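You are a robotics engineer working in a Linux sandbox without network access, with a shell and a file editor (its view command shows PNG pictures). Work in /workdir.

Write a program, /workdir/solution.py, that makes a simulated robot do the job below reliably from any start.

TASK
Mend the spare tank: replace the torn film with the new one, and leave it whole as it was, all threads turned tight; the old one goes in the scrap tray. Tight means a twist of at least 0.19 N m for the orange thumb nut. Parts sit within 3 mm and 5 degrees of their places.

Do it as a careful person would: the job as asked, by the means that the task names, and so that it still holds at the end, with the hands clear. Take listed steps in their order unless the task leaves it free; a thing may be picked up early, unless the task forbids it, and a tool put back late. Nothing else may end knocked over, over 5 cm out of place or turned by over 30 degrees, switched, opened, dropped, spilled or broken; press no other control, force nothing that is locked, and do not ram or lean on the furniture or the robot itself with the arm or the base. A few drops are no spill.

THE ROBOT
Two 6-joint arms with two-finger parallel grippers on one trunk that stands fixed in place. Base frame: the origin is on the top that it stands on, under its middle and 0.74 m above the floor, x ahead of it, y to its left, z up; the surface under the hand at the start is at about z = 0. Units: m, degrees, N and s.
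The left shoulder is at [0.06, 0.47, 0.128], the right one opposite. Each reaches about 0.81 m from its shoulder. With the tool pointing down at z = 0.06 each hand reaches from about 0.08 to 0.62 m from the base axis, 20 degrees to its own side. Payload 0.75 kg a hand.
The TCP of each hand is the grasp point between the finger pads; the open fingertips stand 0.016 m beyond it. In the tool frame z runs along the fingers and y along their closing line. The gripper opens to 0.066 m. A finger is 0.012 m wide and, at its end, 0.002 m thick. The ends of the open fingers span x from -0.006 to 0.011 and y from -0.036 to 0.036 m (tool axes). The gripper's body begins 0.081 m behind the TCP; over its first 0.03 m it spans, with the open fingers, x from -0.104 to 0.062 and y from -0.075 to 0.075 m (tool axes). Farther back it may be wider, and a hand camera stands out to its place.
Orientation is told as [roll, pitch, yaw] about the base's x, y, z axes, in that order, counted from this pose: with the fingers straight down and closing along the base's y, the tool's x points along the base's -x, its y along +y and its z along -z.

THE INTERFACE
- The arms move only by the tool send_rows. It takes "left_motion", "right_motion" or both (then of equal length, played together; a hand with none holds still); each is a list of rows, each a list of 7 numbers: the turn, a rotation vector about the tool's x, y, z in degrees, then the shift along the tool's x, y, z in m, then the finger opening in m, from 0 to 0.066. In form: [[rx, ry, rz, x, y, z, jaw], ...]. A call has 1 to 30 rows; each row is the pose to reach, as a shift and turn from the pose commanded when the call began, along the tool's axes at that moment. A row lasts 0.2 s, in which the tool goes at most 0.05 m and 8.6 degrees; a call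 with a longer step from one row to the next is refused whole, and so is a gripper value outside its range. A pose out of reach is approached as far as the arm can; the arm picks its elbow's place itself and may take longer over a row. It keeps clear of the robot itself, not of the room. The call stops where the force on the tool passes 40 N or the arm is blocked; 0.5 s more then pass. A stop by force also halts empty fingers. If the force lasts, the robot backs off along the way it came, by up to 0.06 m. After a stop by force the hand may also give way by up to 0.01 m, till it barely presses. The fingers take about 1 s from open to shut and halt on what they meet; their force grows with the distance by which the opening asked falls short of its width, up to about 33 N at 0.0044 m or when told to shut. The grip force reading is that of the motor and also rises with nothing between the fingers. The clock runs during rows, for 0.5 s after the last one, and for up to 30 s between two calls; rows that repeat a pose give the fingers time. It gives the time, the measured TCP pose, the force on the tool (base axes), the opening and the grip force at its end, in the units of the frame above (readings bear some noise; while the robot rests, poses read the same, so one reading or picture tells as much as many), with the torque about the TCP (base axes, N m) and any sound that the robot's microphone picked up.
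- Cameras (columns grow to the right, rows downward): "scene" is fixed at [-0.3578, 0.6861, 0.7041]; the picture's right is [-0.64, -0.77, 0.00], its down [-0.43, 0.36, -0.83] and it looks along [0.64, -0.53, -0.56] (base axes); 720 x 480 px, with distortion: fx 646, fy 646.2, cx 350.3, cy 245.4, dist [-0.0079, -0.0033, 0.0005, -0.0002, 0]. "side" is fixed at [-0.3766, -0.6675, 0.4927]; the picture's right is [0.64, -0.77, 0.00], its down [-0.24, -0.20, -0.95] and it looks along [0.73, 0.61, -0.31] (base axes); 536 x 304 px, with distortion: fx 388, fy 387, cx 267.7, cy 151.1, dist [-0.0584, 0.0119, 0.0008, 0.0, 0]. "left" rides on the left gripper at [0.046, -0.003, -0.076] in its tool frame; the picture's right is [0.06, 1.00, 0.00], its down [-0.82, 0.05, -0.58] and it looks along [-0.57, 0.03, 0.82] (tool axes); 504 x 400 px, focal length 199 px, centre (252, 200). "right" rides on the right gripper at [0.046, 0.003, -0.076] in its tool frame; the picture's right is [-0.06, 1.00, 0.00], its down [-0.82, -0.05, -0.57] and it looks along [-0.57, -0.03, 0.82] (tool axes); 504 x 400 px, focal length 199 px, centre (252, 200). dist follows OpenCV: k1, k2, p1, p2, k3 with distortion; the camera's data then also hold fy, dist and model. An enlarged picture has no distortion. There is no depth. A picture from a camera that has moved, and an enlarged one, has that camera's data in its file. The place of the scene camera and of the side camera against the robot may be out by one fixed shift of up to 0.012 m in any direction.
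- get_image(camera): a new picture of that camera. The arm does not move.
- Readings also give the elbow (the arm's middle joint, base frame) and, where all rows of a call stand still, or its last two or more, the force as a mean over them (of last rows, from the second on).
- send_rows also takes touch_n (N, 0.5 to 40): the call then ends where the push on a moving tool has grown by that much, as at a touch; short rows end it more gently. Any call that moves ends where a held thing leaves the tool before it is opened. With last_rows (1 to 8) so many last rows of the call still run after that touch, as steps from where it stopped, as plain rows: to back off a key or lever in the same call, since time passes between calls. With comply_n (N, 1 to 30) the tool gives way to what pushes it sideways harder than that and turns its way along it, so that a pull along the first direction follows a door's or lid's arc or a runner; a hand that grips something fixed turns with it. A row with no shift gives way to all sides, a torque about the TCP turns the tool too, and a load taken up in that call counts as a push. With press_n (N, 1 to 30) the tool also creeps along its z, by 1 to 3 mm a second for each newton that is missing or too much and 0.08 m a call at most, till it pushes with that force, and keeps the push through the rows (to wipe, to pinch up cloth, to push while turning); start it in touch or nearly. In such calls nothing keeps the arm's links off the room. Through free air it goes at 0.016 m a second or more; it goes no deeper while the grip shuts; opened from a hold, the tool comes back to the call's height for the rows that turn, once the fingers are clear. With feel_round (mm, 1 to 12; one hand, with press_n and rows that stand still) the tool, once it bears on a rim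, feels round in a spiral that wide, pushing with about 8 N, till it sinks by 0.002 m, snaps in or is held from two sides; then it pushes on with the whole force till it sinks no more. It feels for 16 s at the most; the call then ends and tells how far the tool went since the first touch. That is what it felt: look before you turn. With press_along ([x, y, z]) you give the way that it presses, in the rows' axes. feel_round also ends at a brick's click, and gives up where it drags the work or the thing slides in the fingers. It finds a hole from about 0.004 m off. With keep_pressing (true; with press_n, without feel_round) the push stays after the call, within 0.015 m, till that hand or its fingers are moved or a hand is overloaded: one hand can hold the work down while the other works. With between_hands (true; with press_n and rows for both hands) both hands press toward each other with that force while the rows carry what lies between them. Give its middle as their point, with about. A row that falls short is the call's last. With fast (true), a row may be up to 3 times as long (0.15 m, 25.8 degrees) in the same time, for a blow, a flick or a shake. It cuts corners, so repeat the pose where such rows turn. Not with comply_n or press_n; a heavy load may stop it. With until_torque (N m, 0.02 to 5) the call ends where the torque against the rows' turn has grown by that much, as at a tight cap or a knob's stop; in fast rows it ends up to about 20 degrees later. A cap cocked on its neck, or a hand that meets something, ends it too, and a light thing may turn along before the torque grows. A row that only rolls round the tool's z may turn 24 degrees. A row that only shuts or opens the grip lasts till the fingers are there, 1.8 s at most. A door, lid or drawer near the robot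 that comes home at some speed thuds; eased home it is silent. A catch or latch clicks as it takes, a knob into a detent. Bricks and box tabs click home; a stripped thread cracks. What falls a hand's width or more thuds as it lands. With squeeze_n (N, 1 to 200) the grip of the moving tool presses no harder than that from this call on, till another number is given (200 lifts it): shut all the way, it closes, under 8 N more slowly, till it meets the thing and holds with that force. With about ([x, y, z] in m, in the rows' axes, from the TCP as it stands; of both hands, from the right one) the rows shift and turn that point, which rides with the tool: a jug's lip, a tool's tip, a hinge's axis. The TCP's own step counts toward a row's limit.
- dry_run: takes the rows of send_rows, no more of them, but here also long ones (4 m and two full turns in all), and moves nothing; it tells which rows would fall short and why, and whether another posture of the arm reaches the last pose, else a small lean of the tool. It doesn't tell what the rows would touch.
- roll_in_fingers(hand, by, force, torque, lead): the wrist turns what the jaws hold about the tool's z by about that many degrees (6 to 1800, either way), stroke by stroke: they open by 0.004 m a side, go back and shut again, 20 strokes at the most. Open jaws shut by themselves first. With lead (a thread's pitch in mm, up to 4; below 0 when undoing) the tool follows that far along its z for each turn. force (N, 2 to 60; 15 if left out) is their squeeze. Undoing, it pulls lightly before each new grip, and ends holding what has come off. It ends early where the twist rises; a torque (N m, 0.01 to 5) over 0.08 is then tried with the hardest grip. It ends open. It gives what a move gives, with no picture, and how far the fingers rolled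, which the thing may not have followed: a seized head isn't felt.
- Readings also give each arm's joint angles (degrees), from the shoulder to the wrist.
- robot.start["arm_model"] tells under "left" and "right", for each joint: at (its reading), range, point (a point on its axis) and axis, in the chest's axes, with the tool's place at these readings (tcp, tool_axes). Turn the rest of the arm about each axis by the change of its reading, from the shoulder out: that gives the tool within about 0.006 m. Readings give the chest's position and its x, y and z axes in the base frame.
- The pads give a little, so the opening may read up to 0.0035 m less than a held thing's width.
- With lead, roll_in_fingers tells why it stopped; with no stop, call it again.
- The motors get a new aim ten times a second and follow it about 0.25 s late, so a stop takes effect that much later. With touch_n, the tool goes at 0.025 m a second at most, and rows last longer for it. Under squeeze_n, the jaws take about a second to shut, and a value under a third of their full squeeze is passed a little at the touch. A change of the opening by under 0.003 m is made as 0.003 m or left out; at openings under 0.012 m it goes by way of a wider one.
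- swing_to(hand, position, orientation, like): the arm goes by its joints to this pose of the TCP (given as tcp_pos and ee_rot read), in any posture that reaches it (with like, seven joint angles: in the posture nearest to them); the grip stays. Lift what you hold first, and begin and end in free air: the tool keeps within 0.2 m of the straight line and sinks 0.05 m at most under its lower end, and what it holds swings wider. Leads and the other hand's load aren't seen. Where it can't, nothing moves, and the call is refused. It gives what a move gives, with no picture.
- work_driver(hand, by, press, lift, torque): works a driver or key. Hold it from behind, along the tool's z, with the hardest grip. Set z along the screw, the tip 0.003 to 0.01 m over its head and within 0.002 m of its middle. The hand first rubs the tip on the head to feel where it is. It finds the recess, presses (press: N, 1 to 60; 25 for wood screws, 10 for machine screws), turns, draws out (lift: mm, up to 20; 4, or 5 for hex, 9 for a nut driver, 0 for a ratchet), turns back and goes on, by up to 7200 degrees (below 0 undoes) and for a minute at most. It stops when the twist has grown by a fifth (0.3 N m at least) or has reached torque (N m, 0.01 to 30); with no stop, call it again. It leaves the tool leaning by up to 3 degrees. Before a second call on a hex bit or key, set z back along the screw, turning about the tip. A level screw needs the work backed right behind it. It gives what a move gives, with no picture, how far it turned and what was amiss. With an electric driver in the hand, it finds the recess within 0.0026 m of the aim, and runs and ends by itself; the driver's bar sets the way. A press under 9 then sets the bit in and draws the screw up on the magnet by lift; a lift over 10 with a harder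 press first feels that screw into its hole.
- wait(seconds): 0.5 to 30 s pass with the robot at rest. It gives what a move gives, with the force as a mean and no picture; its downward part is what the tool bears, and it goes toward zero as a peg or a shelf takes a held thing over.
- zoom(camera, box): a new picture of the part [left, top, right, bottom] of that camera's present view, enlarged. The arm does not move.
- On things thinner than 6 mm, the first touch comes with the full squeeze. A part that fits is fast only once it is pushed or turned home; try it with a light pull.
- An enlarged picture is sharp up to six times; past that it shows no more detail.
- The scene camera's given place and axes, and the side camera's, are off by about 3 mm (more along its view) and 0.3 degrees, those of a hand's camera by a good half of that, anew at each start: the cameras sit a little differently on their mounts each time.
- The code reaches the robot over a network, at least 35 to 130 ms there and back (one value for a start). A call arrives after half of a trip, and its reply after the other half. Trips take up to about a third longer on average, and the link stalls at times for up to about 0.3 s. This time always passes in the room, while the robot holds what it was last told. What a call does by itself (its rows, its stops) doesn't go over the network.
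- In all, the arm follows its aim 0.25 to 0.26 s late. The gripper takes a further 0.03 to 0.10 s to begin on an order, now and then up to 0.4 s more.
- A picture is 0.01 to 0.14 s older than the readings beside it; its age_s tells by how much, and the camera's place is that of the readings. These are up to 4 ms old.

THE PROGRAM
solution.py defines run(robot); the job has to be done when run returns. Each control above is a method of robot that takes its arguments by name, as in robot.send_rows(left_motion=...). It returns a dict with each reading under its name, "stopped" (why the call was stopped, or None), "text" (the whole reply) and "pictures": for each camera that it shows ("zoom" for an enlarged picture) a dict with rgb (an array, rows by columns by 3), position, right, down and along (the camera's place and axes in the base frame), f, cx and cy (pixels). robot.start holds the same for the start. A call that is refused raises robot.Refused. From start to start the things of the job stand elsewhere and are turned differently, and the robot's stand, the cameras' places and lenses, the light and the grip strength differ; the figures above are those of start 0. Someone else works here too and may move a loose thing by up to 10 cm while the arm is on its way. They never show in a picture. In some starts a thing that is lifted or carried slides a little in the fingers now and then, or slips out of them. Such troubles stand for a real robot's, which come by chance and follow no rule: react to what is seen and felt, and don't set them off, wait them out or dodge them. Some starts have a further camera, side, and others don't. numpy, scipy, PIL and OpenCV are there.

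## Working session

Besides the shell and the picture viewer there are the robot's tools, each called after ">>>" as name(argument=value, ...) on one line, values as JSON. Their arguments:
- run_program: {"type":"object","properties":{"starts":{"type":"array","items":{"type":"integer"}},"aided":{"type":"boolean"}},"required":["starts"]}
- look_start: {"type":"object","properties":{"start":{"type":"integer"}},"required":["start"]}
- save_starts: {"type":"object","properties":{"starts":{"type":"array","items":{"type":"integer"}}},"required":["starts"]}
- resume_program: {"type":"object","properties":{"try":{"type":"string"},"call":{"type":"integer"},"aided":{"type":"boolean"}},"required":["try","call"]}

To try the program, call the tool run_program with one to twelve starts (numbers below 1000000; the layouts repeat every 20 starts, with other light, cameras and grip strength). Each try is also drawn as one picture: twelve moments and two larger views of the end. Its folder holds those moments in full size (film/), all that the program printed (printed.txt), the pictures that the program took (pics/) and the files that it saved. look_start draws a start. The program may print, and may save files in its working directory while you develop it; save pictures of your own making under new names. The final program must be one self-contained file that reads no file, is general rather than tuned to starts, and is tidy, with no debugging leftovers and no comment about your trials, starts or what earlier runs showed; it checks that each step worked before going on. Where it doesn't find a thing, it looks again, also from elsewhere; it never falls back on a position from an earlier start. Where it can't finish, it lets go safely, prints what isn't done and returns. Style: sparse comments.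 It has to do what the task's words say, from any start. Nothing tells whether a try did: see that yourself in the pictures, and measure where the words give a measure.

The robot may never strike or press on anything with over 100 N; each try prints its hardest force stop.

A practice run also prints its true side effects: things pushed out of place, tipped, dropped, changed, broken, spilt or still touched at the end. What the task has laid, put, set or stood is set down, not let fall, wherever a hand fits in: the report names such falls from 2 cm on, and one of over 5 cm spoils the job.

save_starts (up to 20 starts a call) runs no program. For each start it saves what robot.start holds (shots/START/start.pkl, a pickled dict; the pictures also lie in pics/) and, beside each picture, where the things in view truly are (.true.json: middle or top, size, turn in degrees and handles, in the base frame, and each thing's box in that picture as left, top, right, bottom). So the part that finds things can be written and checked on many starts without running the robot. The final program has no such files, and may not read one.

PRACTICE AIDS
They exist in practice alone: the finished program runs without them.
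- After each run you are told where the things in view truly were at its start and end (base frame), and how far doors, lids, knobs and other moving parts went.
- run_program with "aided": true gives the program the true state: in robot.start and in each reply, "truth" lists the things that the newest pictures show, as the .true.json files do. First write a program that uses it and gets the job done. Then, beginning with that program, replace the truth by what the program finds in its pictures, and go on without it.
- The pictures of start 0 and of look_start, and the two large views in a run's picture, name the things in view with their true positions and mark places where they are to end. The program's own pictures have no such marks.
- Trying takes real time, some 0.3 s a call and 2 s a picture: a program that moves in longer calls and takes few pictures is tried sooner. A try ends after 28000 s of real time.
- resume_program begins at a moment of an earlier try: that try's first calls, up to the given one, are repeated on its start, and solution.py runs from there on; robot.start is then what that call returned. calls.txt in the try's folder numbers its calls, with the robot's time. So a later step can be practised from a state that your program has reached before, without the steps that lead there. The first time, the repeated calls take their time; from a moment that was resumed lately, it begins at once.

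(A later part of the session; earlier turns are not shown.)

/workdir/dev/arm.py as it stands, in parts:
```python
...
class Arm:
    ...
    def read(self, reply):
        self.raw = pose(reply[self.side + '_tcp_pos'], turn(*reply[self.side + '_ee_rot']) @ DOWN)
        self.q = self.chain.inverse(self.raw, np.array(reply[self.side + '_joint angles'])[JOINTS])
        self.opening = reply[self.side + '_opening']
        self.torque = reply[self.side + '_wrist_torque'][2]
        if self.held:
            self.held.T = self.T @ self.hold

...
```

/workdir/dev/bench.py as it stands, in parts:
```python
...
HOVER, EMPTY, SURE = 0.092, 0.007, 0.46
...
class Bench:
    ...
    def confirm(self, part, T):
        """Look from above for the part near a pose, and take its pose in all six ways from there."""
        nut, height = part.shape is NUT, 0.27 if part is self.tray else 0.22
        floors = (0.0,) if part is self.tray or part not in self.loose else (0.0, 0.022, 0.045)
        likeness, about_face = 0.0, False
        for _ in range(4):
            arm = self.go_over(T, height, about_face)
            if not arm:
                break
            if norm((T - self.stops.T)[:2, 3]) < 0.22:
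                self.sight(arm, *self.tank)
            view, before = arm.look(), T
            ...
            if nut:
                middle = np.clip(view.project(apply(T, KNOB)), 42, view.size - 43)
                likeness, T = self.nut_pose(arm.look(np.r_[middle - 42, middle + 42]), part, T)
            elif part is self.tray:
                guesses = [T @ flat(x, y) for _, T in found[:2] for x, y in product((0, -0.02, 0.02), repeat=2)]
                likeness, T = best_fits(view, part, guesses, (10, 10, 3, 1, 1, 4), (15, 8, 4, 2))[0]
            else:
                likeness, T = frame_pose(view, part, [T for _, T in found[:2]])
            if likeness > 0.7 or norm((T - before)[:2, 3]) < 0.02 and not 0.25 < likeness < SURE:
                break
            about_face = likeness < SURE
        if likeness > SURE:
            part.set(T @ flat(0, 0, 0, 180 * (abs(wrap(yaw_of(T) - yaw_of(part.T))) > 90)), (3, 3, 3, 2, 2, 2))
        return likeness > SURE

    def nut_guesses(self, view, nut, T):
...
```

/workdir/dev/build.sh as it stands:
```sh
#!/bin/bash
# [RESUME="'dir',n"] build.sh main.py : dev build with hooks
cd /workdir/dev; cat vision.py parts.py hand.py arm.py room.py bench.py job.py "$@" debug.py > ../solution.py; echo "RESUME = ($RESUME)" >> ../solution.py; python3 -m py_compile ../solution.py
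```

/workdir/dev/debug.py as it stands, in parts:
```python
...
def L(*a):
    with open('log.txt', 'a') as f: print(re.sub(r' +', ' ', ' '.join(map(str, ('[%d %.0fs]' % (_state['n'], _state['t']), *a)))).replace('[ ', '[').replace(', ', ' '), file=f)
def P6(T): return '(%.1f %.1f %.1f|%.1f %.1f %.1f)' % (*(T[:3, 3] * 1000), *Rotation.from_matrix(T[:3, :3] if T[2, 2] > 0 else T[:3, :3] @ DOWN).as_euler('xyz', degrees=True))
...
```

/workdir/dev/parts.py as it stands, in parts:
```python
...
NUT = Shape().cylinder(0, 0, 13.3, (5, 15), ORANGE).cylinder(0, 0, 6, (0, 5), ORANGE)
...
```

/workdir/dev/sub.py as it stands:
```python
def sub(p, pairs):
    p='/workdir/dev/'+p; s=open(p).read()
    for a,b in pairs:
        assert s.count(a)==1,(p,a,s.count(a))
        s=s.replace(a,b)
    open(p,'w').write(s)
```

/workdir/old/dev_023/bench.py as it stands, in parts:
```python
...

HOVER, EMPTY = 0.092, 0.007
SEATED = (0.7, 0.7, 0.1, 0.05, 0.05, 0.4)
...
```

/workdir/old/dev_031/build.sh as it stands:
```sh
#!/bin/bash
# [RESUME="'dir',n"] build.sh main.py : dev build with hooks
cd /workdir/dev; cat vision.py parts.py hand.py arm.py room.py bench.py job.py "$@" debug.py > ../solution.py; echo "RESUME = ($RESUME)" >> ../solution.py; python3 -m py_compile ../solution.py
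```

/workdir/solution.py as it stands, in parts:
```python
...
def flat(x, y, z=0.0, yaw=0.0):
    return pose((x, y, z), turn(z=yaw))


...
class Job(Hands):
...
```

```bash
cd /workdir; time python3 dev/t35.py away
```

```text
91
wrong likeness pct [0.18235294 0.45764706 0.56223529 0.56470588]
023_start104/pics/137_left.json [4.1200e-01 7.8000e-02 8.9672e+01 2.5300e-01]
023_start106/pics/047_right.json [ 0.459  0.509 85.731  0.634]
024_start120/pics/040_left.json [0.427 0.068 3.856 0.228]
025_start208/pics/037_right.json [0.459 0.483 4.888 0.602]
026_start208/pics/065_right.json [0.453 0.483 5.091 0.571]
026_start209/pics/033_left.json [0.5   0.278 1.996 0.236]
030_start2321/pics/047_right.json [0.406 0.49  3.993 0.585]
030_start312/pics/041_right.json [0.559 0.762 0.208 0.827]
030_start313/pics/027_left.json [0.565 0.686 0.318 0.745]
real	0m29.742s
user	0m37.546s
sys	0m1.094s
```

```bash
cd /workdir; cat > /tmp/e5.py <<'E'
exec(open('/workdir/dev/sub.py').read())
sub('bench.py',[("""        nut, height = part.shape is NUT, 0.27 if part is self.tray else 0.22
""","""        nut = part.shape is NUT
        height, sure = (0.27, 0.59) if part is self.tray else (0.22, SURE)
"""),
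("not 0.25 < likeness < SURE:","not 0.25 < likeness < sure:"),
("about_face = likeness < SURE","about_face = likeness < sure"),
("        if likeness > SURE:\n            part.set","        if likeness > sure:\n            part.set"),
("        return likeness > SURE\n","        return likeness > sure\n")])
E
python3 /tmp/e5.py; grep -n "SURE" dev/*.py | grep -v "^dev/t"; cat dev/exp12.py; cat dev/exp11.py | head -40; sed -n 90,140p dev/debug.py
```

```text
dev/bench.py:5:HOVER, EMPTY, SURE = 0.092, 0.007, 0.46
dev/bench.py:280:        height, sure = (0.27, 0.59) if part is self.tray else (0.22, SURE)


_bench_init = Bench.__init__
def _no_side(self, robot):
    _bench_init(self, robot)
    self.cameras = self.cameras[:1]
Bench.__init__ = _no_side


# frame drop drill
_move = Arm.move
_drill = dict(left=0, rng=None, p=0)
def _dropping(self, goal, jaw=None, step=0.03, **options):
    rng, part = _drill['rng'], self.held
    if part and part.shape is not NUT and _drill['left'] and not options and part.lowest() > 0.012 and rng.random() < _drill['p']:
        _drill['left'] -= 1
        T = self.blend(self.T, goal, rng.uniform(0.05, 1))
        _move(self, T, jaw, step)
        L('DROP', part.name, P6(part.T), '<'.join(f.function for f in inspect.stack(0)[1:4]))
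        self.grip(self.opening + 0.012); self.grip(0.0)
        return 'dropped'
    return _move(self, goal, jaw, step, **options)
Arm.move = _dropping
_bring = Hands.bring
def _b(self, part, base, goal, put, arms=None):
    _drill['rng'] = _drill['rng'] or np.random.default_rng(int(abs(self.arms[0].raw[0, 3]) * 1e7))
    _drill['left'], _drill['p'] = 1, 0.25 if put == self.slip_on else 0.4
    return _bring(self, part, base, goal, put, arms)
Hands.bring = _b
_steps0 = Job.steps
Job.steps = lambda self: [s for s in _steps0(self) if 'tightening' not in s[0]]
_run = run
def run(robot):
    spy = _Spy(robot)
    _truth(spy.start)
    t0 = time.time(); __import__("warnings").simplefilter("ignore")
    try: _run(spy)
    except Exception:
        L(traceback.format_exc()); print(traceback.format_exc().strip().split('\n')[-1][:200])
    finally:
        L('real time %.0f, cpu %.0f' % (time.time() - t0, time.process_time()))
        pickle.dump((_LOG, _enc(spy.start)), open('log.pkl', 'wb')); pickle.dump(_FITS, open('fits.pkl', 'wb'))
DRAW_ALL = False
```

```bash
cd /workdir; cat > /tmp/e6.py <<'E'
exec(open('/workdir/dev/sub.py').read())
sub('bench.py',[("HOVER, EMPTY, SURE = 0.092, 0.007, 0.46","HOVER, EMPTY = 0.092, 0.007"),("else (0.22, SURE)","else (0.22, 0.46)")])
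E
python3 /tmp/e6.py; cat > dev/exp13.py <<'E'


# drill: the tray is not where it is remembered
_steps0 = Job.steps
def _steps(self):
    def spoil():
        rng = np.random.default_rng(int(abs(self.arms[0].raw[0, 3]) * 1e7))
        a = rng.uniform(0, 2 * np.pi)
        L('TRAY WAS', P6(self.tray.T))
        self.tray.T = self.tray.T @ flat(0.09 * np.cos(a), 0.09 * np.sin(a), 0, rng.uniform(-25, 25))
        L('TRAY NOW', P6(self.tray.T))
    s = _steps0(self)
    return s[:4] + [('spoil', spoil), s[4]]
Job.steps = _steps
E
dev/build.sh exp13.py; tail -3 solution.py
```

```text
        pickle.dump((_LOG, _enc(spy.start)), open('log.pkl', 'wb')); pickle.dump(_FITS, open('fits.pkl', 'wb'))
DRAW_ALL = False
RESUME = ()
```

>>> run_program(starts=[400,208,209,123,312,313,310,214], aided=true)

```text
start 400: the program ran to its end; ended at 635 s after 267 calls; force stops 0; side effects: none; picture: runs/032_start400/film.png
truly, at the start (base frame, m): new film middle [0.47, -0.322, 0.01], turned 95.0 degrees; red gasket middle [0.24, 0.06, 0.021], turned -90.0 degrees; black tank rim middle [0.24, 0.06, 0.025], turned -90.0 degrees; orange thumb nut middle [0.191, 0.136, 0.042], turned -90.0 degrees; orange thumb nut middle [0.192, -0.015, 0.042], turned -90.0 degrees; orange thumb nut middle [0.288, 0.136, 0.042], turned -90.0 degrees; orange thumb nut middle [0.289, -0.015, 0.042], turned -90.0 degrees; torn film middle [0.24, 0.06, 0.018], turned -90.0 degrees; scrap top [0.365, 0.43, 0.004], turned -90.0 degrees; leaflet middle [0.449, 0.053, 0.133], turned -87.0 degrees; steel bottom plate middle [0.24, 0.06, 0.024], turned -90.0 degrees; wooden rest middle [0.35, -0.28, 0.004], turned -90.0 degrees; scrap tray middle [0.365, 0.43, 0.015],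 turned -90.0 degrees
truly, at the end (base frame, m): new film middle [0.47, -0.322, 0.01], turned 95.0 degrees; red gasket middle [-0.095, 0.248, 0.029], turned -90.0 degrees; black tank rim middle [-0.096, 0.25, 0.01], turned -90.0 degrees; orange thumb nut middle [0.191, 0.313, 0.008], turned -99.0 degrees; orange thumb nut middle [0.144, -0.114, 0.008], turned -93.0 degrees; orange thumb nut middle [0.154, 0.247, 0.008], turned -116.0 degrees; orange thumb nut middle [0.29, -0.111, 0.008], turned -114.0 degrees; torn film middle [0.365, 0.43, 0.014], turned -88.0 degrees; scrap top [0.365, 0.43, 0.004], turned -90.0 degrees; scrap tray middle [0.365, 0.43, 0.015], turned -90.0 degrees; wooden rest middle [0.35, -0.28, 0.004], turned -90.0 degrees
The tank is mended and the torn film lies in the scrap tray.

start 208: the program ran to its end; ended at 791 s after 336 calls; force stops 0; side effects: none; picture: runs/032_start208/film.png
truly, at the start (base frame, m): new film middle [0.264, -0.312, 0.015], turned -25.0 degrees; red gasket middle [0.14, 0.11, 0.021], turned -90.0 degrees; black tank rim middle [0.14, 0.11, 0.025], turned -90.0 degrees; orange thumb nut middle [0.091, 0.186, 0.042], turned -90.0 degrees; orange thumb nut middle [0.091, 0.035, 0.042], turned -90.0 degrees; orange thumb nut middle [0.188, 0.186, 0.042], turned -90.0 degrees; orange thumb nut middle [0.188, 0.035, 0.042], turned -90.0 degrees; torn film middle [0.14, 0.11, 0.018], turned -90.0 degrees; scrap top [0.265, 0.48, 0.004], turned -90.0 degrees; scrap tray middle [0.265, 0.48, 0.015], turned -90.0 degrees; leaflet middle [0.383, 0.105, 0.133], turned -90.0 degrees; wooden rest middle [0.183, -0.256, 0.004], turned -93.0 degrees; steel bottom plate middle [0.14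, 0.11, 0.024], turned -90.0 degrees
truly, at the end (base frame, m): new film middle [0.264, -0.312, 0.015], turned -25.0 degrees; red gasket middle [-0.1, 0.256, 0.029], turned -90.0 degrees; black tank rim middle [-0.1, 0.255, 0.01], turned -90.0 degrees; orange thumb nut middle [-0.164, 0.046, 0.008], turned -125.0 degrees; orange thumb nut middle [0.126, -0.065, 0.008], turned 90.0 degrees; orange thumb nut middle [-0.163, 0.118, 0.008], turned -141.0 degrees; orange thumb nut middle [-0.099, 0.102, 0.008], turned -116.0 degrees; torn film middle [0.271, 0.478, 0.014], turned 91.0 degrees; scrap top [0.265, 0.48, 0.004], turned -90.0 degrees; scrap tray middle [0.265, 0.48, 0.015], turned -90.0 degrees; wooden rest middle [0.183, -0.256, 0.004], turned -93.0 degrees
Trying again: the tray was not found.
The tank is mended and the torn film lies in the scrap tray.

start 209: the program ran to its end; ended at 812 s after 331 calls; force stops 0; side effects: none; picture: runs/032_start209/film.png
truly, at the start (base frame, m): new film middle [0.103, -0.219, 0.01], turned -11.0 degrees; red gasket middle [0.14, 0.06, 0.021], turned -90.0 degrees; black tank rim middle [0.14, 0.06, 0.025], turned -90.0 degrees; orange thumb nut middle [0.091, 0.136, 0.042], turned -90.0 degrees; orange thumb nut middle [0.091, -0.015, 0.042], turned -90.0 degrees; orange thumb nut middle [0.188, 0.136, 0.042], turned -90.0 degrees; orange thumb nut middle [0.188, -0.015, 0.042], turned -90.0 degrees; torn film middle [0.14, 0.06, 0.018], turned -90.0 degrees; scrap top [0.265, 0.43, 0.004], turned -90.0 degrees; leaflet middle [0.354, 0.039, 0.133], turned -89.0 degrees; steel bottom plate middle [0.14, 0.06, 0.024], turned -90.0 degrees; scrap tray middle [0.265, 0.43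, 0.015], turned -90.0 degrees; wooden rest middle [0.25, -0.28, 0.004], turned -90.0 degrees
truly, at the end (base frame, m): new film middle [0.103, -0.219, 0.01], turned -11.0 degrees; red gasket middle [-0.062, 0.175, 0.029], turned -90.0 degrees; black tank rim middle [-0.062, 0.174, 0.01], turned -90.0 degrees; orange thumb nut middle [0.091, 0.233, 0.008], turned -101.0 degrees; orange thumb nut middle [0.17, -0.114, 0.008], turned -149.0 degrees; orange thumb nut middle [0.187, 0.232, 0.008], turned -84.0 degrees; orange thumb nut middle [-0.041, -0.127, 0.008], turned 152.0 degrees; torn film middle [0.264, 0.431, 0.014], turned -90.0 degrees; scrap top [0.265, 0.43, 0.004], turned -90.0 degrees; scrap tray middle [0.265, 0.43, 0.015], turned -90.0 degrees; wooden rest middle [0.25, -0.28, 0.004], turned -90.0 degrees; leaflet middle [0.354, 0.039, 0.133], turned -89.0 degrees; steel bottom plate middle [0.14, 0.061, 0.024], turned -90.0 degrees
Trying again: the tray was not found.
The tank is mended and the torn film lies in the scrap tray.

start 123: the program ran to its end; ended at 827 s after 346 calls; force stops 0; side effects: none; picture: runs/032_start123/film.png
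truly, at the start (base frame, m): new film middle [0.084, -0.252, 0.015], turned 10.0 degrees; red gasket middle [0.14, 0.01, 0.021], turned -90.0 degrees; black tank rim middle [0.14, 0.01, 0.025], turned -90.0 degrees; orange thumb nut middle [0.091, 0.086, 0.042], turned -90.0 degrees; orange thumb nut middle [0.091, -0.065, 0.042], turned -90.0 degrees; orange thumb nut middle [0.188, 0.086, 0.042], turned -90.0 degrees; orange thumb nut middle [0.188, -0.065, 0.042], turned -90.0 degrees; torn film middle [0.14, 0.01, 0.018], turned -90.0 degrees; scrap top [0.265, 0.38, 0.004], turned -90.0 degrees; leaflet middle [0.387, 0.001, 0.133], turned -93.0 degrees; scrap tray middle [0.265, 0.38, 0.015], turned -90.0 degrees; steel bottom plate middle [0.14, 0.01, 0.024], turned -90.0 degrees; wooden rest middle [0.185, -0.3, 0.004], turned -86.0 degrees
truly, at the end (base frame, m): new film middle [0.084, -0.252, 0.015], turned 10.0 degrees; red gasket middle [-0.058, 0.175, 0.029], turned -92.0 degrees; black tank rim middle [-0.058, 0.174, 0.01], turned -91.0 degrees; orange thumb nut middle [0.091, 0.185, 0.008], turned -156.0 degrees; orange thumb nut middle [-0.022, -0.126, 0.008], turned -151.0 degrees; orange thumb nut middle [0.186, 0.185, 0.008], turned -104.0 degrees; orange thumb nut middle [0.262, -0.305, 0.008], turned -78.0 degrees; torn film middle [0.265, 0.379, 0.014], turned 89.0 degrees; scrap top [0.265, 0.38, 0.004], turned -90.0 degrees; scrap tray middle [0.265, 0.38, 0.015], turned -90.0 degrees; wooden rest middle [0.185, -0.3, 0.004], turned -86.0 degrees; leaflet middle [0.387, 0.001, 0.133], turned -93.0 degrees; steel bottom plate middle [0.139, 0.011, 0.024], turned -90.0 degrees
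Trying again: the tray was not found.
The tank is mended and the torn film lies in the scrap tray.

start 312: the program ran to its end; ended at 697 s after 303 calls; force stops 0; side effects: none; picture: runs/032_start312/film.png
truly, at the start (base frame, m): new film middle [0.227, -0.219, 0.01], turned 7.0 degrees; red gasket middle [0.29, 0.01, 0.021], turned -90.0 degrees; black tank rim middle [0.29, 0.01, 0.025], turned -90.0 degrees; orange thumb nut middle [0.241, 0.086, 0.042], turned -90.0 degrees; orange thumb nut middle [0.241, -0.065, 0.042], turned -90.0 degrees; orange thumb nut middle [0.338, 0.086, 0.042], turned -90.0 degrees; orange thumb nut middle [0.338, -0.065, 0.042], turned -90.0 degrees; torn film middle [0.29, 0.01, 0.018], turned -90.0 degrees; scrap top [0.415, 0.38, 0.004], turned -90.0 degrees; steel bottom plate middle [0.29, 0.01, 0.024], turned -90.0 degrees; leaflet middle [0.54, -0.019, 0.133], turned -87.0 degrees; scrap tray middle [0.415, 0.38, 0.015], turned -90.0 degrees; wooden rest middle [0.4, -0.33, 0.004], turned -90.0 degrees
truly, at the end (base frame, m): new film middle [0.227, -0.219, 0.01], turned 7.0 degrees; red gasket middle [0.219, 0.249, 0.029], turned -89.0 degrees; black tank rim middle [0.218, 0.247, 0.01], turned -90.0 degrees; orange thumb nut middle [0.148, 0.085, 0.008], turned -90.0 degrees; orange thumb nut middle [0.144, -0.065, 0.008], turned -88.0 degrees; orange thumb nut middle [0.347, 0.186, 0.008], turned -96.0 degrees; orange thumb nut middle [0.385, -0.166, 0.008], turned -109.0 degrees; torn film middle [0.418, 0.381, 0.014], turned 90.0 degrees; scrap top [0.415, 0.38, 0.004], turned -90.0 degrees; scrap tray middle [0.415, 0.38, 0.015], turned -90.0 degrees; wooden rest middle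 [0.4, -0.33, 0.004], turned -90.0 degrees; steel bottom plate middle [0.289, 0.011, 0.024], turned -90.0 degrees; leaflet middle [0.54, -0.019, 0.133], turned -87.0 degrees
Trying again: the tray was not found.
The tank is mended and the torn film lies in the scrap tray.

start 313: the program ran to its end; ended at 737 s after 307 calls; force stops 0; side effects: none; picture: runs/032_start313/film.png
truly, at the start (base frame, m): new film middle [0.418, -0.238, 0.018], turned 143.0 degrees; red gasket middle [0.29, 0.11, 0.021], turned -90.0 degrees; black tank rim middle [0.29, 0.11, 0.025], turned -90.0 degrees; orange thumb nut middle [0.241, 0.186, 0.042], turned -90.0 degrees; orange thumb nut middle [0.241, 0.035, 0.042], turned -90.0 degrees; orange thumb nut middle [0.338, 0.186, 0.042], turned -90.0 degrees; orange thumb nut middle [0.338, 0.035, 0.042], turned -90.0 degrees; torn film middle [0.29, 0.11, 0.018], turned -90.0 degrees; scrap top [0.415, 0.48, 0.004], turned -90.0 degrees; steel bottom plate middle [0.29, 0.11, 0.024], turned -90.0 degrees; leaflet middle [0.55, 0.111, 0.133], turned -92.0 degrees; wooden rest middle [0.4, -0.23, 0.004], turned -90.0 degrees; scrap tray middle [0.415, 0.48, 0.015], turned -90.0 degrees
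truly, at the end (base frame, m): new film middle [0.418, -0.238, 0.018], turned 143.0 degrees; red gasket middle [0.09, 0.173, 0.029], turned -91.0 degrees; black tank rim middle [0.091, 0.172, 0.01], turned -91.0 degrees; orange thumb nut middle [0.241, 0.283, 0.008], turned -98.0 degrees; orange thumb nut middle [0.147, 0.036, 0.008], turned -34.0 degrees; orange thumb nut middle [0.34, 0.283, 0.008], turned -79.0 degrees; orange thumb nut middle [0.196, -0.06, 0.008], turned -125.0 degrees; torn film middle [0.416, 0.478, 0.014], turned 90.0 degrees; scrap top [0.416, 0.48, 0.004], turned -90.0 degrees; scrap tray middle [0.416, 0.48, 0.015], turned -90.0 degrees; wooden rest middle [0.4, -0.23, 0.004], turned -90.0 degrees
Trying again: the tray was not found.
The tank is mended and the torn film lies in the scrap tray.

start 310: the program ran to its end; ended at 701 s after 305 calls; force stops 0; side effects: none; picture: runs/032_start310/film.png
truly, at the start (base frame, m): new film middle [0.366, -0.274, 0.018], turned 106.0 degrees; red gasket middle [0.24, 0.06, 0.021], turned -90.0 degrees; black tank rim middle [0.24, 0.06, 0.025], turned -90.0 degrees; orange thumb nut middle [0.191, 0.136, 0.042], turned -90.0 degrees; orange thumb nut middle [0.192, -0.015, 0.042], turned -90.0 degrees; orange thumb nut middle [0.288, 0.136, 0.042], turned -90.0 degrees; orange thumb nut middle [0.289, -0.015, 0.042], turned -90.0 degrees; torn film middle [0.24, 0.06, 0.018], turned -90.0 degrees; scrap top [0.365, 0.43, 0.004], turned -90.0 degrees; leaflet middle [0.444, 0.068, 0.133], turned -91.0 degrees; wooden rest middle [0.322, -0.277, 0.004], turned -83.0 degrees; steel bottom plate middle [0.24, 0.06, 0.024], turned -90.0 degrees; scrap tray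 middle [0.365, 0.43, 0.015], turned -90.0 degrees
truly, at the end (base frame, m): new film middle [0.366, -0.274, 0.018], turned 106.0 degrees; red gasket middle [0.042, 0.175, 0.029], turned -90.0 degrees; black tank rim middle [0.042, 0.175, 0.01], turned -90.0 degrees; orange thumb nut middle [0.191, 0.241, 0.008], turned -90.0 degrees; orange thumb nut middle [0.193, -0.114, 0.008], turned -76.0 degrees; orange thumb nut middle [0.288, 0.238, 0.008], turned -130.0 degrees; orange thumb nut middle [0.288, -0.113, 0.008], turned -147.0 degrees; torn film middle [0.365, 0.429, 0.014], turned -90.0 degrees; scrap top [0.365, 0.43, 0.004], turned -90.0 degrees; scrap tray middle [0.365, 0.43, 0.015], turned -90.0 degrees; wooden rest middle [0.322, -0.277, 0.004], turned -83.0 degrees
Trying again: the tray was not found.
The tank is mended and the torn film lies in the scrap tray.

start 214: the program ran to its end; ended at 817 s after 361 calls; force stops 0; side effects: none; picture: runs/032_start214/film.png
truly, at the start (base frame, m): new film middle [0.152, -0.276, 0.01], turned -38.0 degrees; red gasket middle [0.19, 0.06, 0.021], turned -90.0 degrees; black tank rim middle [0.19, 0.06, 0.025], turned -90.0 degrees; orange thumb nut middle [0.141, 0.136, 0.042], turned -90.0 degrees; orange thumb nut middle [0.142, -0.015, 0.042], turned -90.0 degrees; orange thumb nut middle [0.238, 0.136, 0.042], turned -90.0 degrees; orange thumb nut middle [0.239, -0.015, 0.042], turned -90.0 degrees; torn film middle [0.19, 0.06, 0.018], turned -90.0 degrees; scrap top [0.315, 0.43, 0.004], turned -90.0 degrees; leaflet middle [0.451, 0.064, 0.133], turned -88.0 degrees; steel bottom plate middle [0.19, 0.06, 0.024], turned -90.0 degrees; wooden rest middle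 [0.3, -0.28, 0.004], turned -90.0 degrees; scrap tray middle [0.315, 0.43, 0.015], turned -90.0 degrees
truly, at the end (base frame, m): new film middle [0.152, -0.276, 0.01], turned -38.0 degrees; red gasket middle [-0.006, 0.172, 0.029], turned -89.0 degrees; black tank rim middle [-0.009, 0.173, 0.01], turned -89.0 degrees; orange thumb nut middle [0.143, 0.238, 0.008], turned -149.0 degrees; orange thumb nut middle [0.143, -0.116, 0.008], turned -53.0 degrees; orange thumb nut middle [0.239, 0.237, 0.008], turned -63.0 degrees; orange thumb nut middle [0.239, -0.118, 0.008], turned -83.0 degrees; torn film middle [-0.162, 0.024, 0.01], turned -89.0 degrees; scrap top [0.315, 0.43, 0.004], turned -90.0 degrees; wooden rest middle [0.3, -0.28, 0.004], turned -90.0 degrees; scrap tray middle [0.315, 0.43, 0.015], turned -90.0 degrees; steel bottom plate middle [0.189, 0.061, 0.024], turned -90.0 degrees; leaflet middle [0.451, 0.064, 0.133], turned -88.0 degrees
Trying again: the tray was not found.
Trying again: the torn film is not where it was.
Trying again: the left arm has no clear way.
Stopped: the torn film was not found. Not done: scrapping the torn film.
```

```bash
cd /workdir; cat dev/lg.sh; grep -n "TRAY\|TROUBLE" runs/032_start214/log.txt; awk '/TRAY NOW/{f=1} f' runs/032_start214/log.txt | grep -v "best_fits\|TRUTH" | cut -c1-170 | sed -n 12,150p
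```

```text
#!/bin/bash
# lg.sh run from to [width]
awk -F'[][ ]' -v a=$2 -v b=$3 '/^\[/ && $2>=a && $2<=b' /workdir/runs/$1*/log.txt | sed -e "s/{'touch_n': \([0-9]*\)}/t\1/; s/{'until_torque': \([0-9.]*\)}/u\1/; s/orange thumb //; s/fit f[0-9]*_/f/; s/-0\.0\([ |)]\)/0\1/g; s/ 0\.0\([ |)]\)/ 0\1/g" | cut -c1-${4:-230}
451:[228 538s] TRAY WAS (317.2 437.1 1.1|0.4 -0.3 2.3)
452:[228 538s] TRAY NOW (376.9 504.5 1.9|0.5 -0.2 -17.4)
712:[275 650s] TROUBLE the tray was not found
780:[298 700s] TROUBLE the torn film is not where it was
835:[318 737s] TROUBLE the left arm has no clear way
[235 550s] send l 3 [196. 149.9 55.3] [2.0 -3.9 -7.4] F [-0.3 1.5 0.2] Tz 0.02 op 27.8 0.0 settle<close_in
[236 550s] fit f0236_126 <genexpr><register stop 65/71 plat 170/212 torn 205/231 arm [-0.11 0.05 -0.19 -0.03 -0. -0.01]
[237 553s] send l 9 {'touch_n': 5} [195.3 150.1 28.9] [1.8 -3.9 -7.6] F [0.2 -0.8 1.3] Tz 0.0 op 27.8 0.1 lower<approach
[238 554s] send l 2 [195.1 149.9 28.5] [1.8 -4.0 -7.3] F [0.0 -1.5 0.4] Tz -0.03 op 12.0 32.8 grip<take
[239 559s] send l 19 {'touch_n': 8} [194.2 149.8 78.3] [1.7 -4.3 -7.1] F [-0.5 -0.4 -1.9] Tz 0.05 op 12.0 32.9 slide<take
[240 559s] fit f0240_127 <genexpr><register stop 57/62 plat 22/28 torn 181/192 (194.9 57.6 58.6|-0.1 0.3 -0.0) arm [0.6 0.35 0.24 0.03 -0.03 0.13]
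[240 559s] fit f0240_128 <genexpr><register stop 57/62 plat 22/28 torn 181/192 (194.9 57.6 58.6|-0.1 0.3 -0.0) arm [0.6 0.35 0.24 0.03 -0.03 0.13]
[241 561s] send l 3 [194.5 148.8 92.4] [1.7 -4.3 -7.3] F [-0.1 -0.5 -1.8] Tz 0.01 op 12.0 33.0 rise<travel
[242 565s] send l 19 [355.2 605.2 111.9] [3.3 2.1 -23.9] F [-1.9 -1.6 -0.2] Tz 0.03 op 12.0 32.7 travel<set_down
[243 565s] fit f0243_129 <genexpr><register tray 0/44 torn 181/196 (328.1 517.4 91.1|0.4 -0.4 -17.0) arm [0. 0. -0. -0. 0. 0.]
[243 565s] fit f0243_130 <genexpr><register tray 0/44 torn 181/196 (328.1 517.4 91.1|0.4 -0.4 -17.0) arm [0. 0. -0. -0. 0. 0.]
[243 565s] fit f0243_131 <genexpr><register tray 0/44 torn 181/196 (328.1 517.4 91.1|0.4 -0.4 -17.0) arm [-0. 0. 0. 0. -0. 0.]
[243 565s] fit f0243_132 <genexpr><register tray 0/44 torn 181/196 (328.1 517.4 91.1|0.4 -0.4 -17.0) arm [0. 0. 0. 0. 0. 0.]
[243 565s] fit f0243_133 <genexpr><register tray 0/44 torn 181/196 (328.1 517.4 91.1|0.4 -0.4 -17.0) arm [0. 0. 0. 0. 0. 0.]
[243 565s] fit f0243_134 <genexpr><register tray 0/44 torn 181/196 (328.1 517.4 91.1|0.4 -0.4 -17.0) arm [0. -0. 0. -0. -0. -0.]
[243 565s] fit f0243_135 <genexpr><register tray 0/44 torn 181/196 (328.1 517.4 91.1|0.4 -0.4 -17.0) arm [0. -0. -0. -0. 0. -0.]
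[243 565s] fit f0243_136 <genexpr><register tray 0/44 torn 181/196 (328.1 517.4 91.1|0.4 -0.4 -17.0) arm [0. 0. -0. -0. 0. 0.]
[244 569s] send l 9 [339.5 515.1 272.7] [4.3 2.0 -24.0] F [0.0 0.6 -0.8] Tz -0.04 op 12.0 32.4 travel<go_over
[246 575s] send l 21 [293.7 400.8 269.7] [-0.7 -4.4 76.9] F [1.4 0.4 -1.2] Tz -0.03 op 12.0 33.2 travel<go_over
[248 582s] send l 30 [324.2 421.2 266.7] [1.1 4.7 -83.0] F [-1.3 -0.4 -2.0] Tz 0.02 op 12.0 33.3 travel<go_over
[249 584s] send l 4 [325.9 422.4 266.6] [0.3 4.5 -93.0] F [-1.2 -1.1 -1.5] Tz 0.02 op 12.0 32.3 travel<go_over
[250 585s] send l 4 [355.2 443.9 267.4] [0.0 4.7 -93.4] F [-1.9 0.0 -1.8] Tz 0.04 op 12.0 33.0 travel<go_over
[252 592s] send l 21 [275.6 410.2 271.3] [4.1 -2.1 4.8] F [2.0 0.1 0.2] Tz 0.0 op 12.0 32.6 travel<go_over
[258 605s] send l 5 [286.8 430.5 267.6] [4.4 0.2 -6.2] F [-1.7 0.0 -2.0] Tz 0.05 op 12.0 32.7 travel<go_over
[260 610s] send l 18 [300.9 406.1 267.7] [-0.2 -4.7 78.9] F [-0.3 0.7 -2.5] Tz -0.02 op 12.0 33.2 travel<go_over
[262 618s] send l 30 [351.1 440.3 268.9] [1.1 4.3 -83.1] F [-0.6 0.1 -1.1] Tz 0.05 op 12.0 33.0 travel<go_over
[263 620s] send l 4 [354.8 443.1 269.7] [0.4 4.6 -93.5] F [-2.2 -0.7 -2.5] Tz 0.03 op 12.0 32.6 travel<go_over
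[265 625s] send l 19 [370.5 453.8 267.8] [4.4 0.1 -4.8] F [-1.4 0.1 -1.4] Tz -0.02 op 12.0 33.2 travel<go_over
[267 628s] send l 6 [284.7 431.1 272.8] [4.6 -1.1 -6.3] F [1.7 -0.2 1.1] Tz -0.02 op 12.0 33.0 travel<go_over
[269 634s] send l 18 [299.4 400.9 266.1] [0.0 -4.3 78.3] F [-1.0 1.3 -2.0] Tz -0.01 op 12.0 33.2 travel<go_over
[271 640s] send l 18 [286. 424.4 269.1] [4.9 -0.9 -7.5] F [0.9 -1.3 0.3] Tz 0.04 op 12.0 33.1 travel<go_over
[272 644s] send l 18 [354.9 442.5 266.3] [0.0 4.5 -93.6] F [-1.9 -1.0 -2.4] Tz 0.04 op 12.0 33.1 travel<go_over
[274 650s] send l 23 [381. 485.7 269.3] [4.5 -1.0 17.7] F [-2.3 -0.5 -2.2] Tz -0.02 op 12.0 32.9 travel<go_over
[275 650s] TROUBLE the tray was not found
[276 660s] send l 14 [113.5 297.5 179.2] [1.9 -4.6 -6.5] F [1.0 1.3 -0.5] Tz -0.05 op 12.0 33.1 travel<set_down
[277 663s] send l 13 [-153.8 188.8 90. ] [-2.3 -4.5 -6.9] F [1.4 1.4 -0.4] Tz -0.02 op 12.0 33.2 travel<set_down
[278 663s] fit f0278_332 <genexpr><register stop 34/34 torn 184/196 (-153.7 96.1 69.3|0.3 -0.1 -0.0) arm [-0.31 -1.41 -0.24 -0.27 0.03 -0.51]
[279 665s] send l 6 [-156.9 188.3 33.4] [-2.8 -4.3 -7.3] F [0.2 0.6 0.6] Tz -0.03 op 12.0 32.9 settle<set_down
[280 667s] send l 7 {'touch_n': 5} [-157.9 187.6 21.4] [-3.1 -4.1 -7.4] F [0.1 -0.3 1.4] Tz -0.01 op 12.0 33.1 STOP row 7 lower<set_down
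[281 669s] send l 4 {'touch_n': 5} [-158.4 186.9 21.3] [-3.4 -4.0 -7.5] F [0.4 -0.1 -0.1] Tz -0.01 op 12.0 33.3 STOP row 4 lower<set_down
[282 670s] send l 2 [-156.8 188.5 21.3] [-2.9 -4.4 -7.5] F [2.1 0.4 -0.5] Tz 0.0 op 27.8 0.0 grip<release
[283 672s] send l 6 [-159.1 185.4 61.2] [-3.1 -4.2 -7.5] F [-0.3 0.0 -1.2] Tz 0.0 op 27.8 0.1 release<set_down
[284 672s] fit f0284_333 <genexpr><register stop 69/112 plat 134/271 torn 290/300 (-154.9 95.1 0.1|0.0 -0.0 0.7) arm [-0.09 -0.41 0.9 0.32 0.37 -0.24]
[284 672s] fit f0284_334 <genexpr><register stop 69/112 plat 134/271 torn 290/300 (-154.9 95.1 0.1|0.0 -0.0 0.7) arm [-0.09 -0.41 0.9 0.32 0.37 -0.24]
[285 674s] send l 5 [-159.6 184.6 90.9] [-3.0 -4.3 -7.6] F [0.0 -0.2 -2.4] Tz 0.0 op 27.8 0.1 rise<let_go
[286 678s] send l 14 [140.8 304.2 180.6] [2.5 -4.0 -16.7] F [-1.3 0.3 -1.2] Tz 0.04 op 66.0 0.0 travel<go_over
[287 682s] send l 13 [367.8 509. 268.9] [3.8 2.0 -24.7] F [-2.2 -0.4 -2.3] Tz 0.06 op 66.0 0.0 travel<go_over
[289 686s] send l 9 [222.6 379.7 246.5] [3.8 -1.7 -16.4] F [0.9 0.4 0.9] Tz -0.08 op 66.0 0.0 travel<go_over
[290 690s] send l 19 [-165.6 94.1 219.6] [-1.8 -3.7 -7.1] F [1.8 2.6 -1.7] Tz -0.04 op 66.0 0.0 travel<go_over
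[291 690s] CARRY torn film left -0.0037187429455470614 (-157.0 188.9 23.4|0.3 -0.6 3.8)
[292 693s] send l 8 [-158.4 186.1 93.9] [-2.4 -3.8 -3.8] F [-2.3 -1.7 -0.5] Tz -0.01 op 27.8 0.1 travel<close_in
[293 693s] fit f0293_364 <genexpr><register stop 46/83 plat 50/156 torn 419/426 (-153.3 96.9 0.3|0.2 -0.0 0.5) arm [-0.78 -2.16 -0.36 -0.29 -0.37 0.7 ]
[293 693s] fit f0293_365 <genexpr><register stop 46/84 plat 50/156 torn 418/426 (-153.2 97.0 0.3|0.3 -0.0 0.5) arm [-0.92 -2.14 -0.44 -0.33 -0.39 0.7 ]
[294 696s] send l 6 [-155.3 187.6 46.6] [-2.3 -3.7 -6.2] F [-0.2 -0.2 0.9] Tz 0.07 op 27.8 0.0 settle<close_in
[295 698s] send l 3 [-155.5 186.4 46.2] [-2.3 -3.8 -6.2] F [1.5 1.8 -0.4] Tz 0.05 op 27.8 0.0 settle<close_in
[296 699s] send l 3 [-155.5 184.9 49.9] [-2.8 -3.8 -6.4] F [0.3 -0.1 -1.7] Tz 0.0 op 27.8 0.0 settle<close_in
[297 700s] send l 3 [-155. 186.3 46.8] [-2.5 -4.0 -6.5] F [-1.1 0.3 -0.1] Tz 0.02 op 27.8 0.1 settle<close_in
[298 700s] fit f0298_366 <genexpr><register stop 63/109 plat 78/249 torn 0/252 arm [0.69 -1. -0.7 0.56 0.24 -0.42]
[298 700s] fit f0298_367 <genexpr><register stop 63/109 plat 78/249 torn 3/241 (-153.0 98.6 0.1|0.3 -0.1 0.4) arm [0.86 -0.92 -0.83 0.57 0.23 -0.44]
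[298 700s] fit f0298_368 <genexpr><register stop 62/109 plat 78/249 torn 2/246 (-151.1 97.2 0.2|0.2 -0.0 0.6) arm [1.04 -1.04 -0.88 0.55 0.24 -0.42]
[298 700s] fit f0298_369 <genexpr><register stop 62/109 plat 80/249 torn 2/239 (-151.7 97.4 0.2|0.2 -0.0 0.5) arm [0.94 -1.06 -0.84 0.56 0.24 -0.42]
[298 700s] fit f0298_370 <genexpr><register stop 62/109 plat 80/249 torn 2/239 (-154.5 99.1 0.2|0.3 -0.1 0.5) arm [0.61 -0.86 -0.71 0.59 0.23 -0.45]
[298 700s] fit f0298_371 <genexpr><register stop 62/109 plat 80/249 torn 2/241 (-154.7 98.4 0.3|0.3 -0.1 0.6) arm [0.5 -0.9 -0.64 0.6 0.24 -0.44]
[298 700s] fit f0298_372 <genexpr><register stop 62/109 plat 80/249 torn 2/240 (-154.4 97.8 0.3|0.3 -0.0 0.5) arm [0.55 -0.92 -0.65 0.58 0.24 -0.43]
[298 700s] fit f0298_373 <genexpr><register stop 62/109 plat 78/249 torn 2/250 (-151.4 97.2 0.2|0.2 -0.0 0.6) arm [1. -1.04 -0.86 0.55 0.24 -0.42]
[298 700s] TROUBLE the torn film is not where it was
[299 703s] send l 6 [-155.5 186.3 91.9] [-2.7 -3.8 -6.5] F [-0.8 -0.6 -1.8] Tz 0.03 op 27.8 0.0 rise<let_go
[300 706s] send l 11 [73.5 269.4 181.6] [-0.4 -4.7 -4.8] F [-1.5 0.6 -2.1] Tz 0.03 op 66.0 0.0 travel<go_over
[301 709s] send l 12 [309.8 436.3 265.7] [4.8 -0.1 -2.9] F [-1.5 -0.3 -1.7] Tz 0.02 op 66.0 0.1 travel<go_over
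[303 716s] send l 22 [-164.8 92.7 221.4] [-2.2 -4.1 -6.3] F [2.5 2.2 -1.8] Tz -0.05 op 66.0 0.0 travel<go_over
[304 716s] CARRY torn film left 0.014945719069396228 (-179.6 116.7 24.0|0.5 -0.6 3.2)
[305 719s] send l 7 [-182.3 111.9 92.1] [-2.3 -4.4 -3.9] F [-0.1 -0.3 1.2] Tz -0.06 op 27.8 0.0 travel<close_in
[306 719s] fit f0306_404 <genexpr><register stop 114/142 plat 375/556 torn 422/428 (-179.0 26.0 0.8|-1.2 -0.3 0.0) arm [-2.57 -4.1 1.74 1.42 0.1 0.99]
[306 719s] fit f0306_405 <genexpr><register stop 114/142 plat 374/554 torn 422/428 (-179.0 25.9 0.8|-1.2 -0.3 0.0) arm [-2.53 -4.1 1.73 1.42 0.1 0.99]
[307 722s] send l 6 [-182. 113.8 47.7] [-2.4 -4.2 -5.9] F [1.3 0.4 0.7] Tz 0.06 op 27.8 0.1 settle<close_in
[308 723s] send l 3 [-183.8 113.2 47.1] [-2.1 -4.0 -6.0] F [1.6 2.2 0.1] Tz 0.02 op 27.8 0.0 settle<close_in
[309 725s] send l 3 [-184.4 112. 48.8] [-2.3 -4.0 -5.9] F [0.5 -0.5 -0.9] Tz -0.03 op 27.8 0.1 settle<close_in
[310 726s] send l 3 [-183.2 112.8 48.7] [-2.5 -4.0 -5.9] F [-1.3 -1.8 -0.3] Tz 0.02 op 27.8 0.1 settle<close_in
[311 726s] fit f0311_406 <genexpr><register stop 108/136 plat 363/606 torn 225/234 (-179.5 26.7 1.1|-1.1 -0.2 -0.1) arm [-0.87 0.71 -0.72 0.04 0.15 -0.44]
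[311 726s] fit f0311_407 <genexpr><register stop 108/136 plat 363/606 torn 225/234 (-179.5 26.7 1.1|-1.1 -0.2 -0.1) arm [-0.87 0.71 -0.72 0.04 0.15 -0.44]
[312 728s] send l 3 [-183.8 114.2 47.9] [-2.1 -3.9 -6.4] F [1.8 1.6 0.2] Tz 0.06 op 27.8 0.1 settle<close_in
[313 728s] fit f0313_408 <genexpr><register stop 95/136 plat 343/614 torn 223/232 arm [-0.1 0.25 0.02 0.01 0.02 -0.03]
[313 728s] fit f0313_409 <genexpr><register stop 95/136 plat 343/614 torn 223/232 arm [-0.1 0.25 0.02 0.01 0.02 -0.03]
[314 731s] send l 9 {'touch_n': 5} [-184.4 113.9 21.1] [-1.9 -4.0 -6.5] F [-0.1 -1.2 1.3] Tz 0.01 op 27.8 0.1 lower<approach
[315 733s] send l 2 [-184.6 113.6 20.3] [-1.8 -4.1 -6.6] F [1.8 -0.4 4.7] Tz -0.04 op 12.0 33.6 grip<take
[316 735s] send l 8 [-184.5 113.9 39.1] [-1.7 -4.3 -6.5] F [0.1 -0.1 -2.2] Tz 0.03 op 12.0 33.1 take<carry
[317 735s] fit f0317_410 <genexpr><register stop 101/121 plat 240/428 torn 180/192 (-180.4 27.8 19.4|-0.9 -0.3 -0.3) arm [0.3 0.19 0.18 0.01 0.13 -0.1 ]
[318 737s] send l 6 [-184.4 113. 91.7] [-1.8 -4.4 -6.5] F [-0.2 -0.4 -2.7] Tz 0.04 op 12.0 32.8 rise<travel
[318 737s] TROUBLE the left arm has no clear way
[319 742s] send l 3 [-159.1 110.2 92.9] [-0.8 -3.8 -6.3] F [-1.9 -3.1 -0.7] Tz 0.04 op 12.0 32.8 travel<set_down
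[320 742s] fit f0320_411 <genexpr><register stop 113/128 plat 236/405 torn 176/190 (-155.2 24.5 71.9|-0.3 0.4 0.0) arm [-0.31 0.09 -0.05 -0.1 -0.43 0.4 ]
[321 744s] send l 7 [-159.9 109. 33.9] [-0.6 -4.8 -6.0] F [0.4 0.0 0.1] Tz -0.03 op 12.0 33.0 settle<set_down
[322 746s] send l 7 {'touch_n': 5} [-160.7 109.3 21.6] [-0.6 -4.9 -6.0] F [1.5 0.5 0.3] Tz 0.01 op 12.0 33.0 STOP row 7 lower<set_down
[323 747s] send l 3 {'touch_n': 5} [-161.9 109. 21.4] [-0.6 -4.5 -6.1] F [1.0 0.8 1.8] Tz 0.01 op 12.0 32.9 lower<set_down
[324 748s] send l 2 [-161.1 109.6 20.9] [-0.3 -4.6 -6.1] F [-0.4 0.7 0.2] Tz -0.05 op 28.1 0.0 grip<release
[325 750s] send l 6 [-161.1 108.4 57.7] [-0.4 -4.4 -5.9] F [-0.6 -0.2 -0.6] Tz 0.0 op 28.1 0.0 release<set_down
[326 750s] fit f0326_412 <genexpr><register stop 115/134 plat 365/599 (195.2 57.5 -0.0|0.0 0.0 -0.0) torn 241/245 (-154.4 22.0 0.1|-0.3 -0.1 0.7) arm [-0.84 0.64 -0.59 -0
[326 750s] fit f0326_413 <genexpr><register stop 115/134 plat 364/599 (195.2 57.5 -0.0|0.0 0.0 -0.0) torn 241/245 (-154.4 22.0 0.1|-0.3 -0.1 0.7) arm [-0.84 0.64 -0.59 -0
[327 753s] send l 5 [-161. 108.2 93. ] [-0.3 -4.4 -5.8] F [-0.6 0.0 -2.3] Tz 0.04 op 28.1 0.0 rise<let_go
[328 758s] send l 22 [308.4 432.9 268.5] [4.0 0.3 -2.9] F [-1.4 -0.5 -2.2] Tz 0.0 op 66.0 0.0 travel<go_over
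[334 766s] send l 20 [61.5 232.8 291. ] [3.9 0.6 -95.9] F [0.2 0.7 -1.2] Tz 0.02 op 66.0 0.1 travel<lookouts
[336 770s] send l 19 [206. 342.9 230.3] [3.7 -2.0 -7.2] F [-0.5 -0.5 0.6] Tz 0.0 op 66.0 0.0 travel<park
[337 775s] send r 19 [50. -233.2 287.5] [-1.6 -0.7 91.9] F [0.2 -2.2 -2.1] Tz -0.08 op 66.0 0.1 travel<lookouts
[339 780s] send r 19 [200.7 -336.3 229.2] [-0.5 -2.2 2.0] F [0.4 -0.2 0.9] Tz 0.06 op 66.0 0.0 travel<park
[340 782s] send l 8 [200.6 191.7 289.3] [2.5 -3.6 -6.4] F [-0.1 2.7 -1.6] Tz -0.05 op 66.0 0.2 travel<lookouts
[342 785s] send l 8 [204.7 343.8 233.7] [2.6 -2.8 -6.4] F [0.9 -1.5 1.1] Tz -0.01 op 66.0 0.1 travel<park
[343 787s] send r 8 [190.7 -191.8 289.1] [0.6 -2.1 2.1] F [-0.2 -1.7 -1.2] Tz 0.05 op 66.0 0.0 travel<lookouts
[345 789s] send r 8 [198.5 -337.3 232.5] [-0.1 -2.8 2.1] F [0.3 3.2 2.0] Tz -0.04 op 66.0 0.1 travel<park
[346 792s] send l 10 [364.6 194.2 286.5] [3.7 -1.7 -6.4] F [-2.9 2.5 -2.7] Tz 0.04 op 66.0 0.1 travel<lookouts
[348 795s] send l 10 [204.4 342.9 233.8] [3.3 -2.4 -6.4] F [-0.1 -1.0 0.8] Tz -0.02 op 66.0 0.1 travel<park
[349 798s] send r 10 [356.8 -185.7 288.4] [-0.6 -1.9 1.9] F [-2.0 -2.9 -2.2] Tz -0.04 op 66.0 0.1 travel<lookouts
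[351 801s] send r 10 [197. -336.2 229.6] [-0.1 -2.6 2.0] F [1.1 2.0 0.9] Tz 0.02 op 66.0 0.1 travel<park
[352 803s] send l 9 [369.1 448.4 286.5] [3.9 0.9 -6.3] F [-2.5 0.1 -1.6] Tz 0.02 op 66.0 0.0 travel<lookouts
[354 805s] send l 7 [448.5 348. 270.3] [4.3 -0.2 -6.4] F [-1.7 1.4 -2.1] Tz -0.06 op 66.0 0.0 travel<lookouts
[356 809s] send l 11 [204.2 345. 230.9] [3.2 -2.6 -6.7] F [2.4 -0.9 1.1] Tz -0.05 op 66.0 0.0 travel<park
[357 811s] send r 9 [366.9 -440.2 285. ] [-1.8 -0.6 1.8] F [-1.8 0.7 -1.1] Tz -0.01 op 66.0 0.1 travel<lookouts
[359 813s] send r 7 [441.9 -338.6 268.3] [-1.5 -1.3 1.9] F [-3.0 -2.8 -2.0] Tz 0.01 op 66.0 0.0 travel<lookouts
[360 813s] GAVE UP Traceback (most recent call last):
 File "solution.py" line 1799 in run
 step()
 ~~~~^^
 File "solution.py" line 1763 in <lambda>
 ('scrapping the torn film' lambda: self.bring(self.old self.tray flat(0 0 0.004) self.set_down)),
 ~~~~~~~~~~^^^^^^^^^^^^^^^^^^^^^^^^^^^^^^^^^^^^^^^^^^^^^^^^^^^^^^^
 File "solution.py" line 1586 in bring
 self.recover(part)
 ~~~~~~~~~~~~^^^^^^
 File "solution.py" line 1612 in recover
 self.find(part)
 ~~~~~~~~~^^^^^^
 File "solution.py" line 1208 in find
 raise Failure(f'the {part.name} was not found')
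<run_path>.Failure: the torn film was not found

[361 817s] send r 11 [198.2 -337.4 232.1] [0.0 -2.7 2.0] F [0.8 0.9 1.1] Tz -0.01 op 66.0 0.0 travel<park
[361 817s] real time 1083 cpu 110
```

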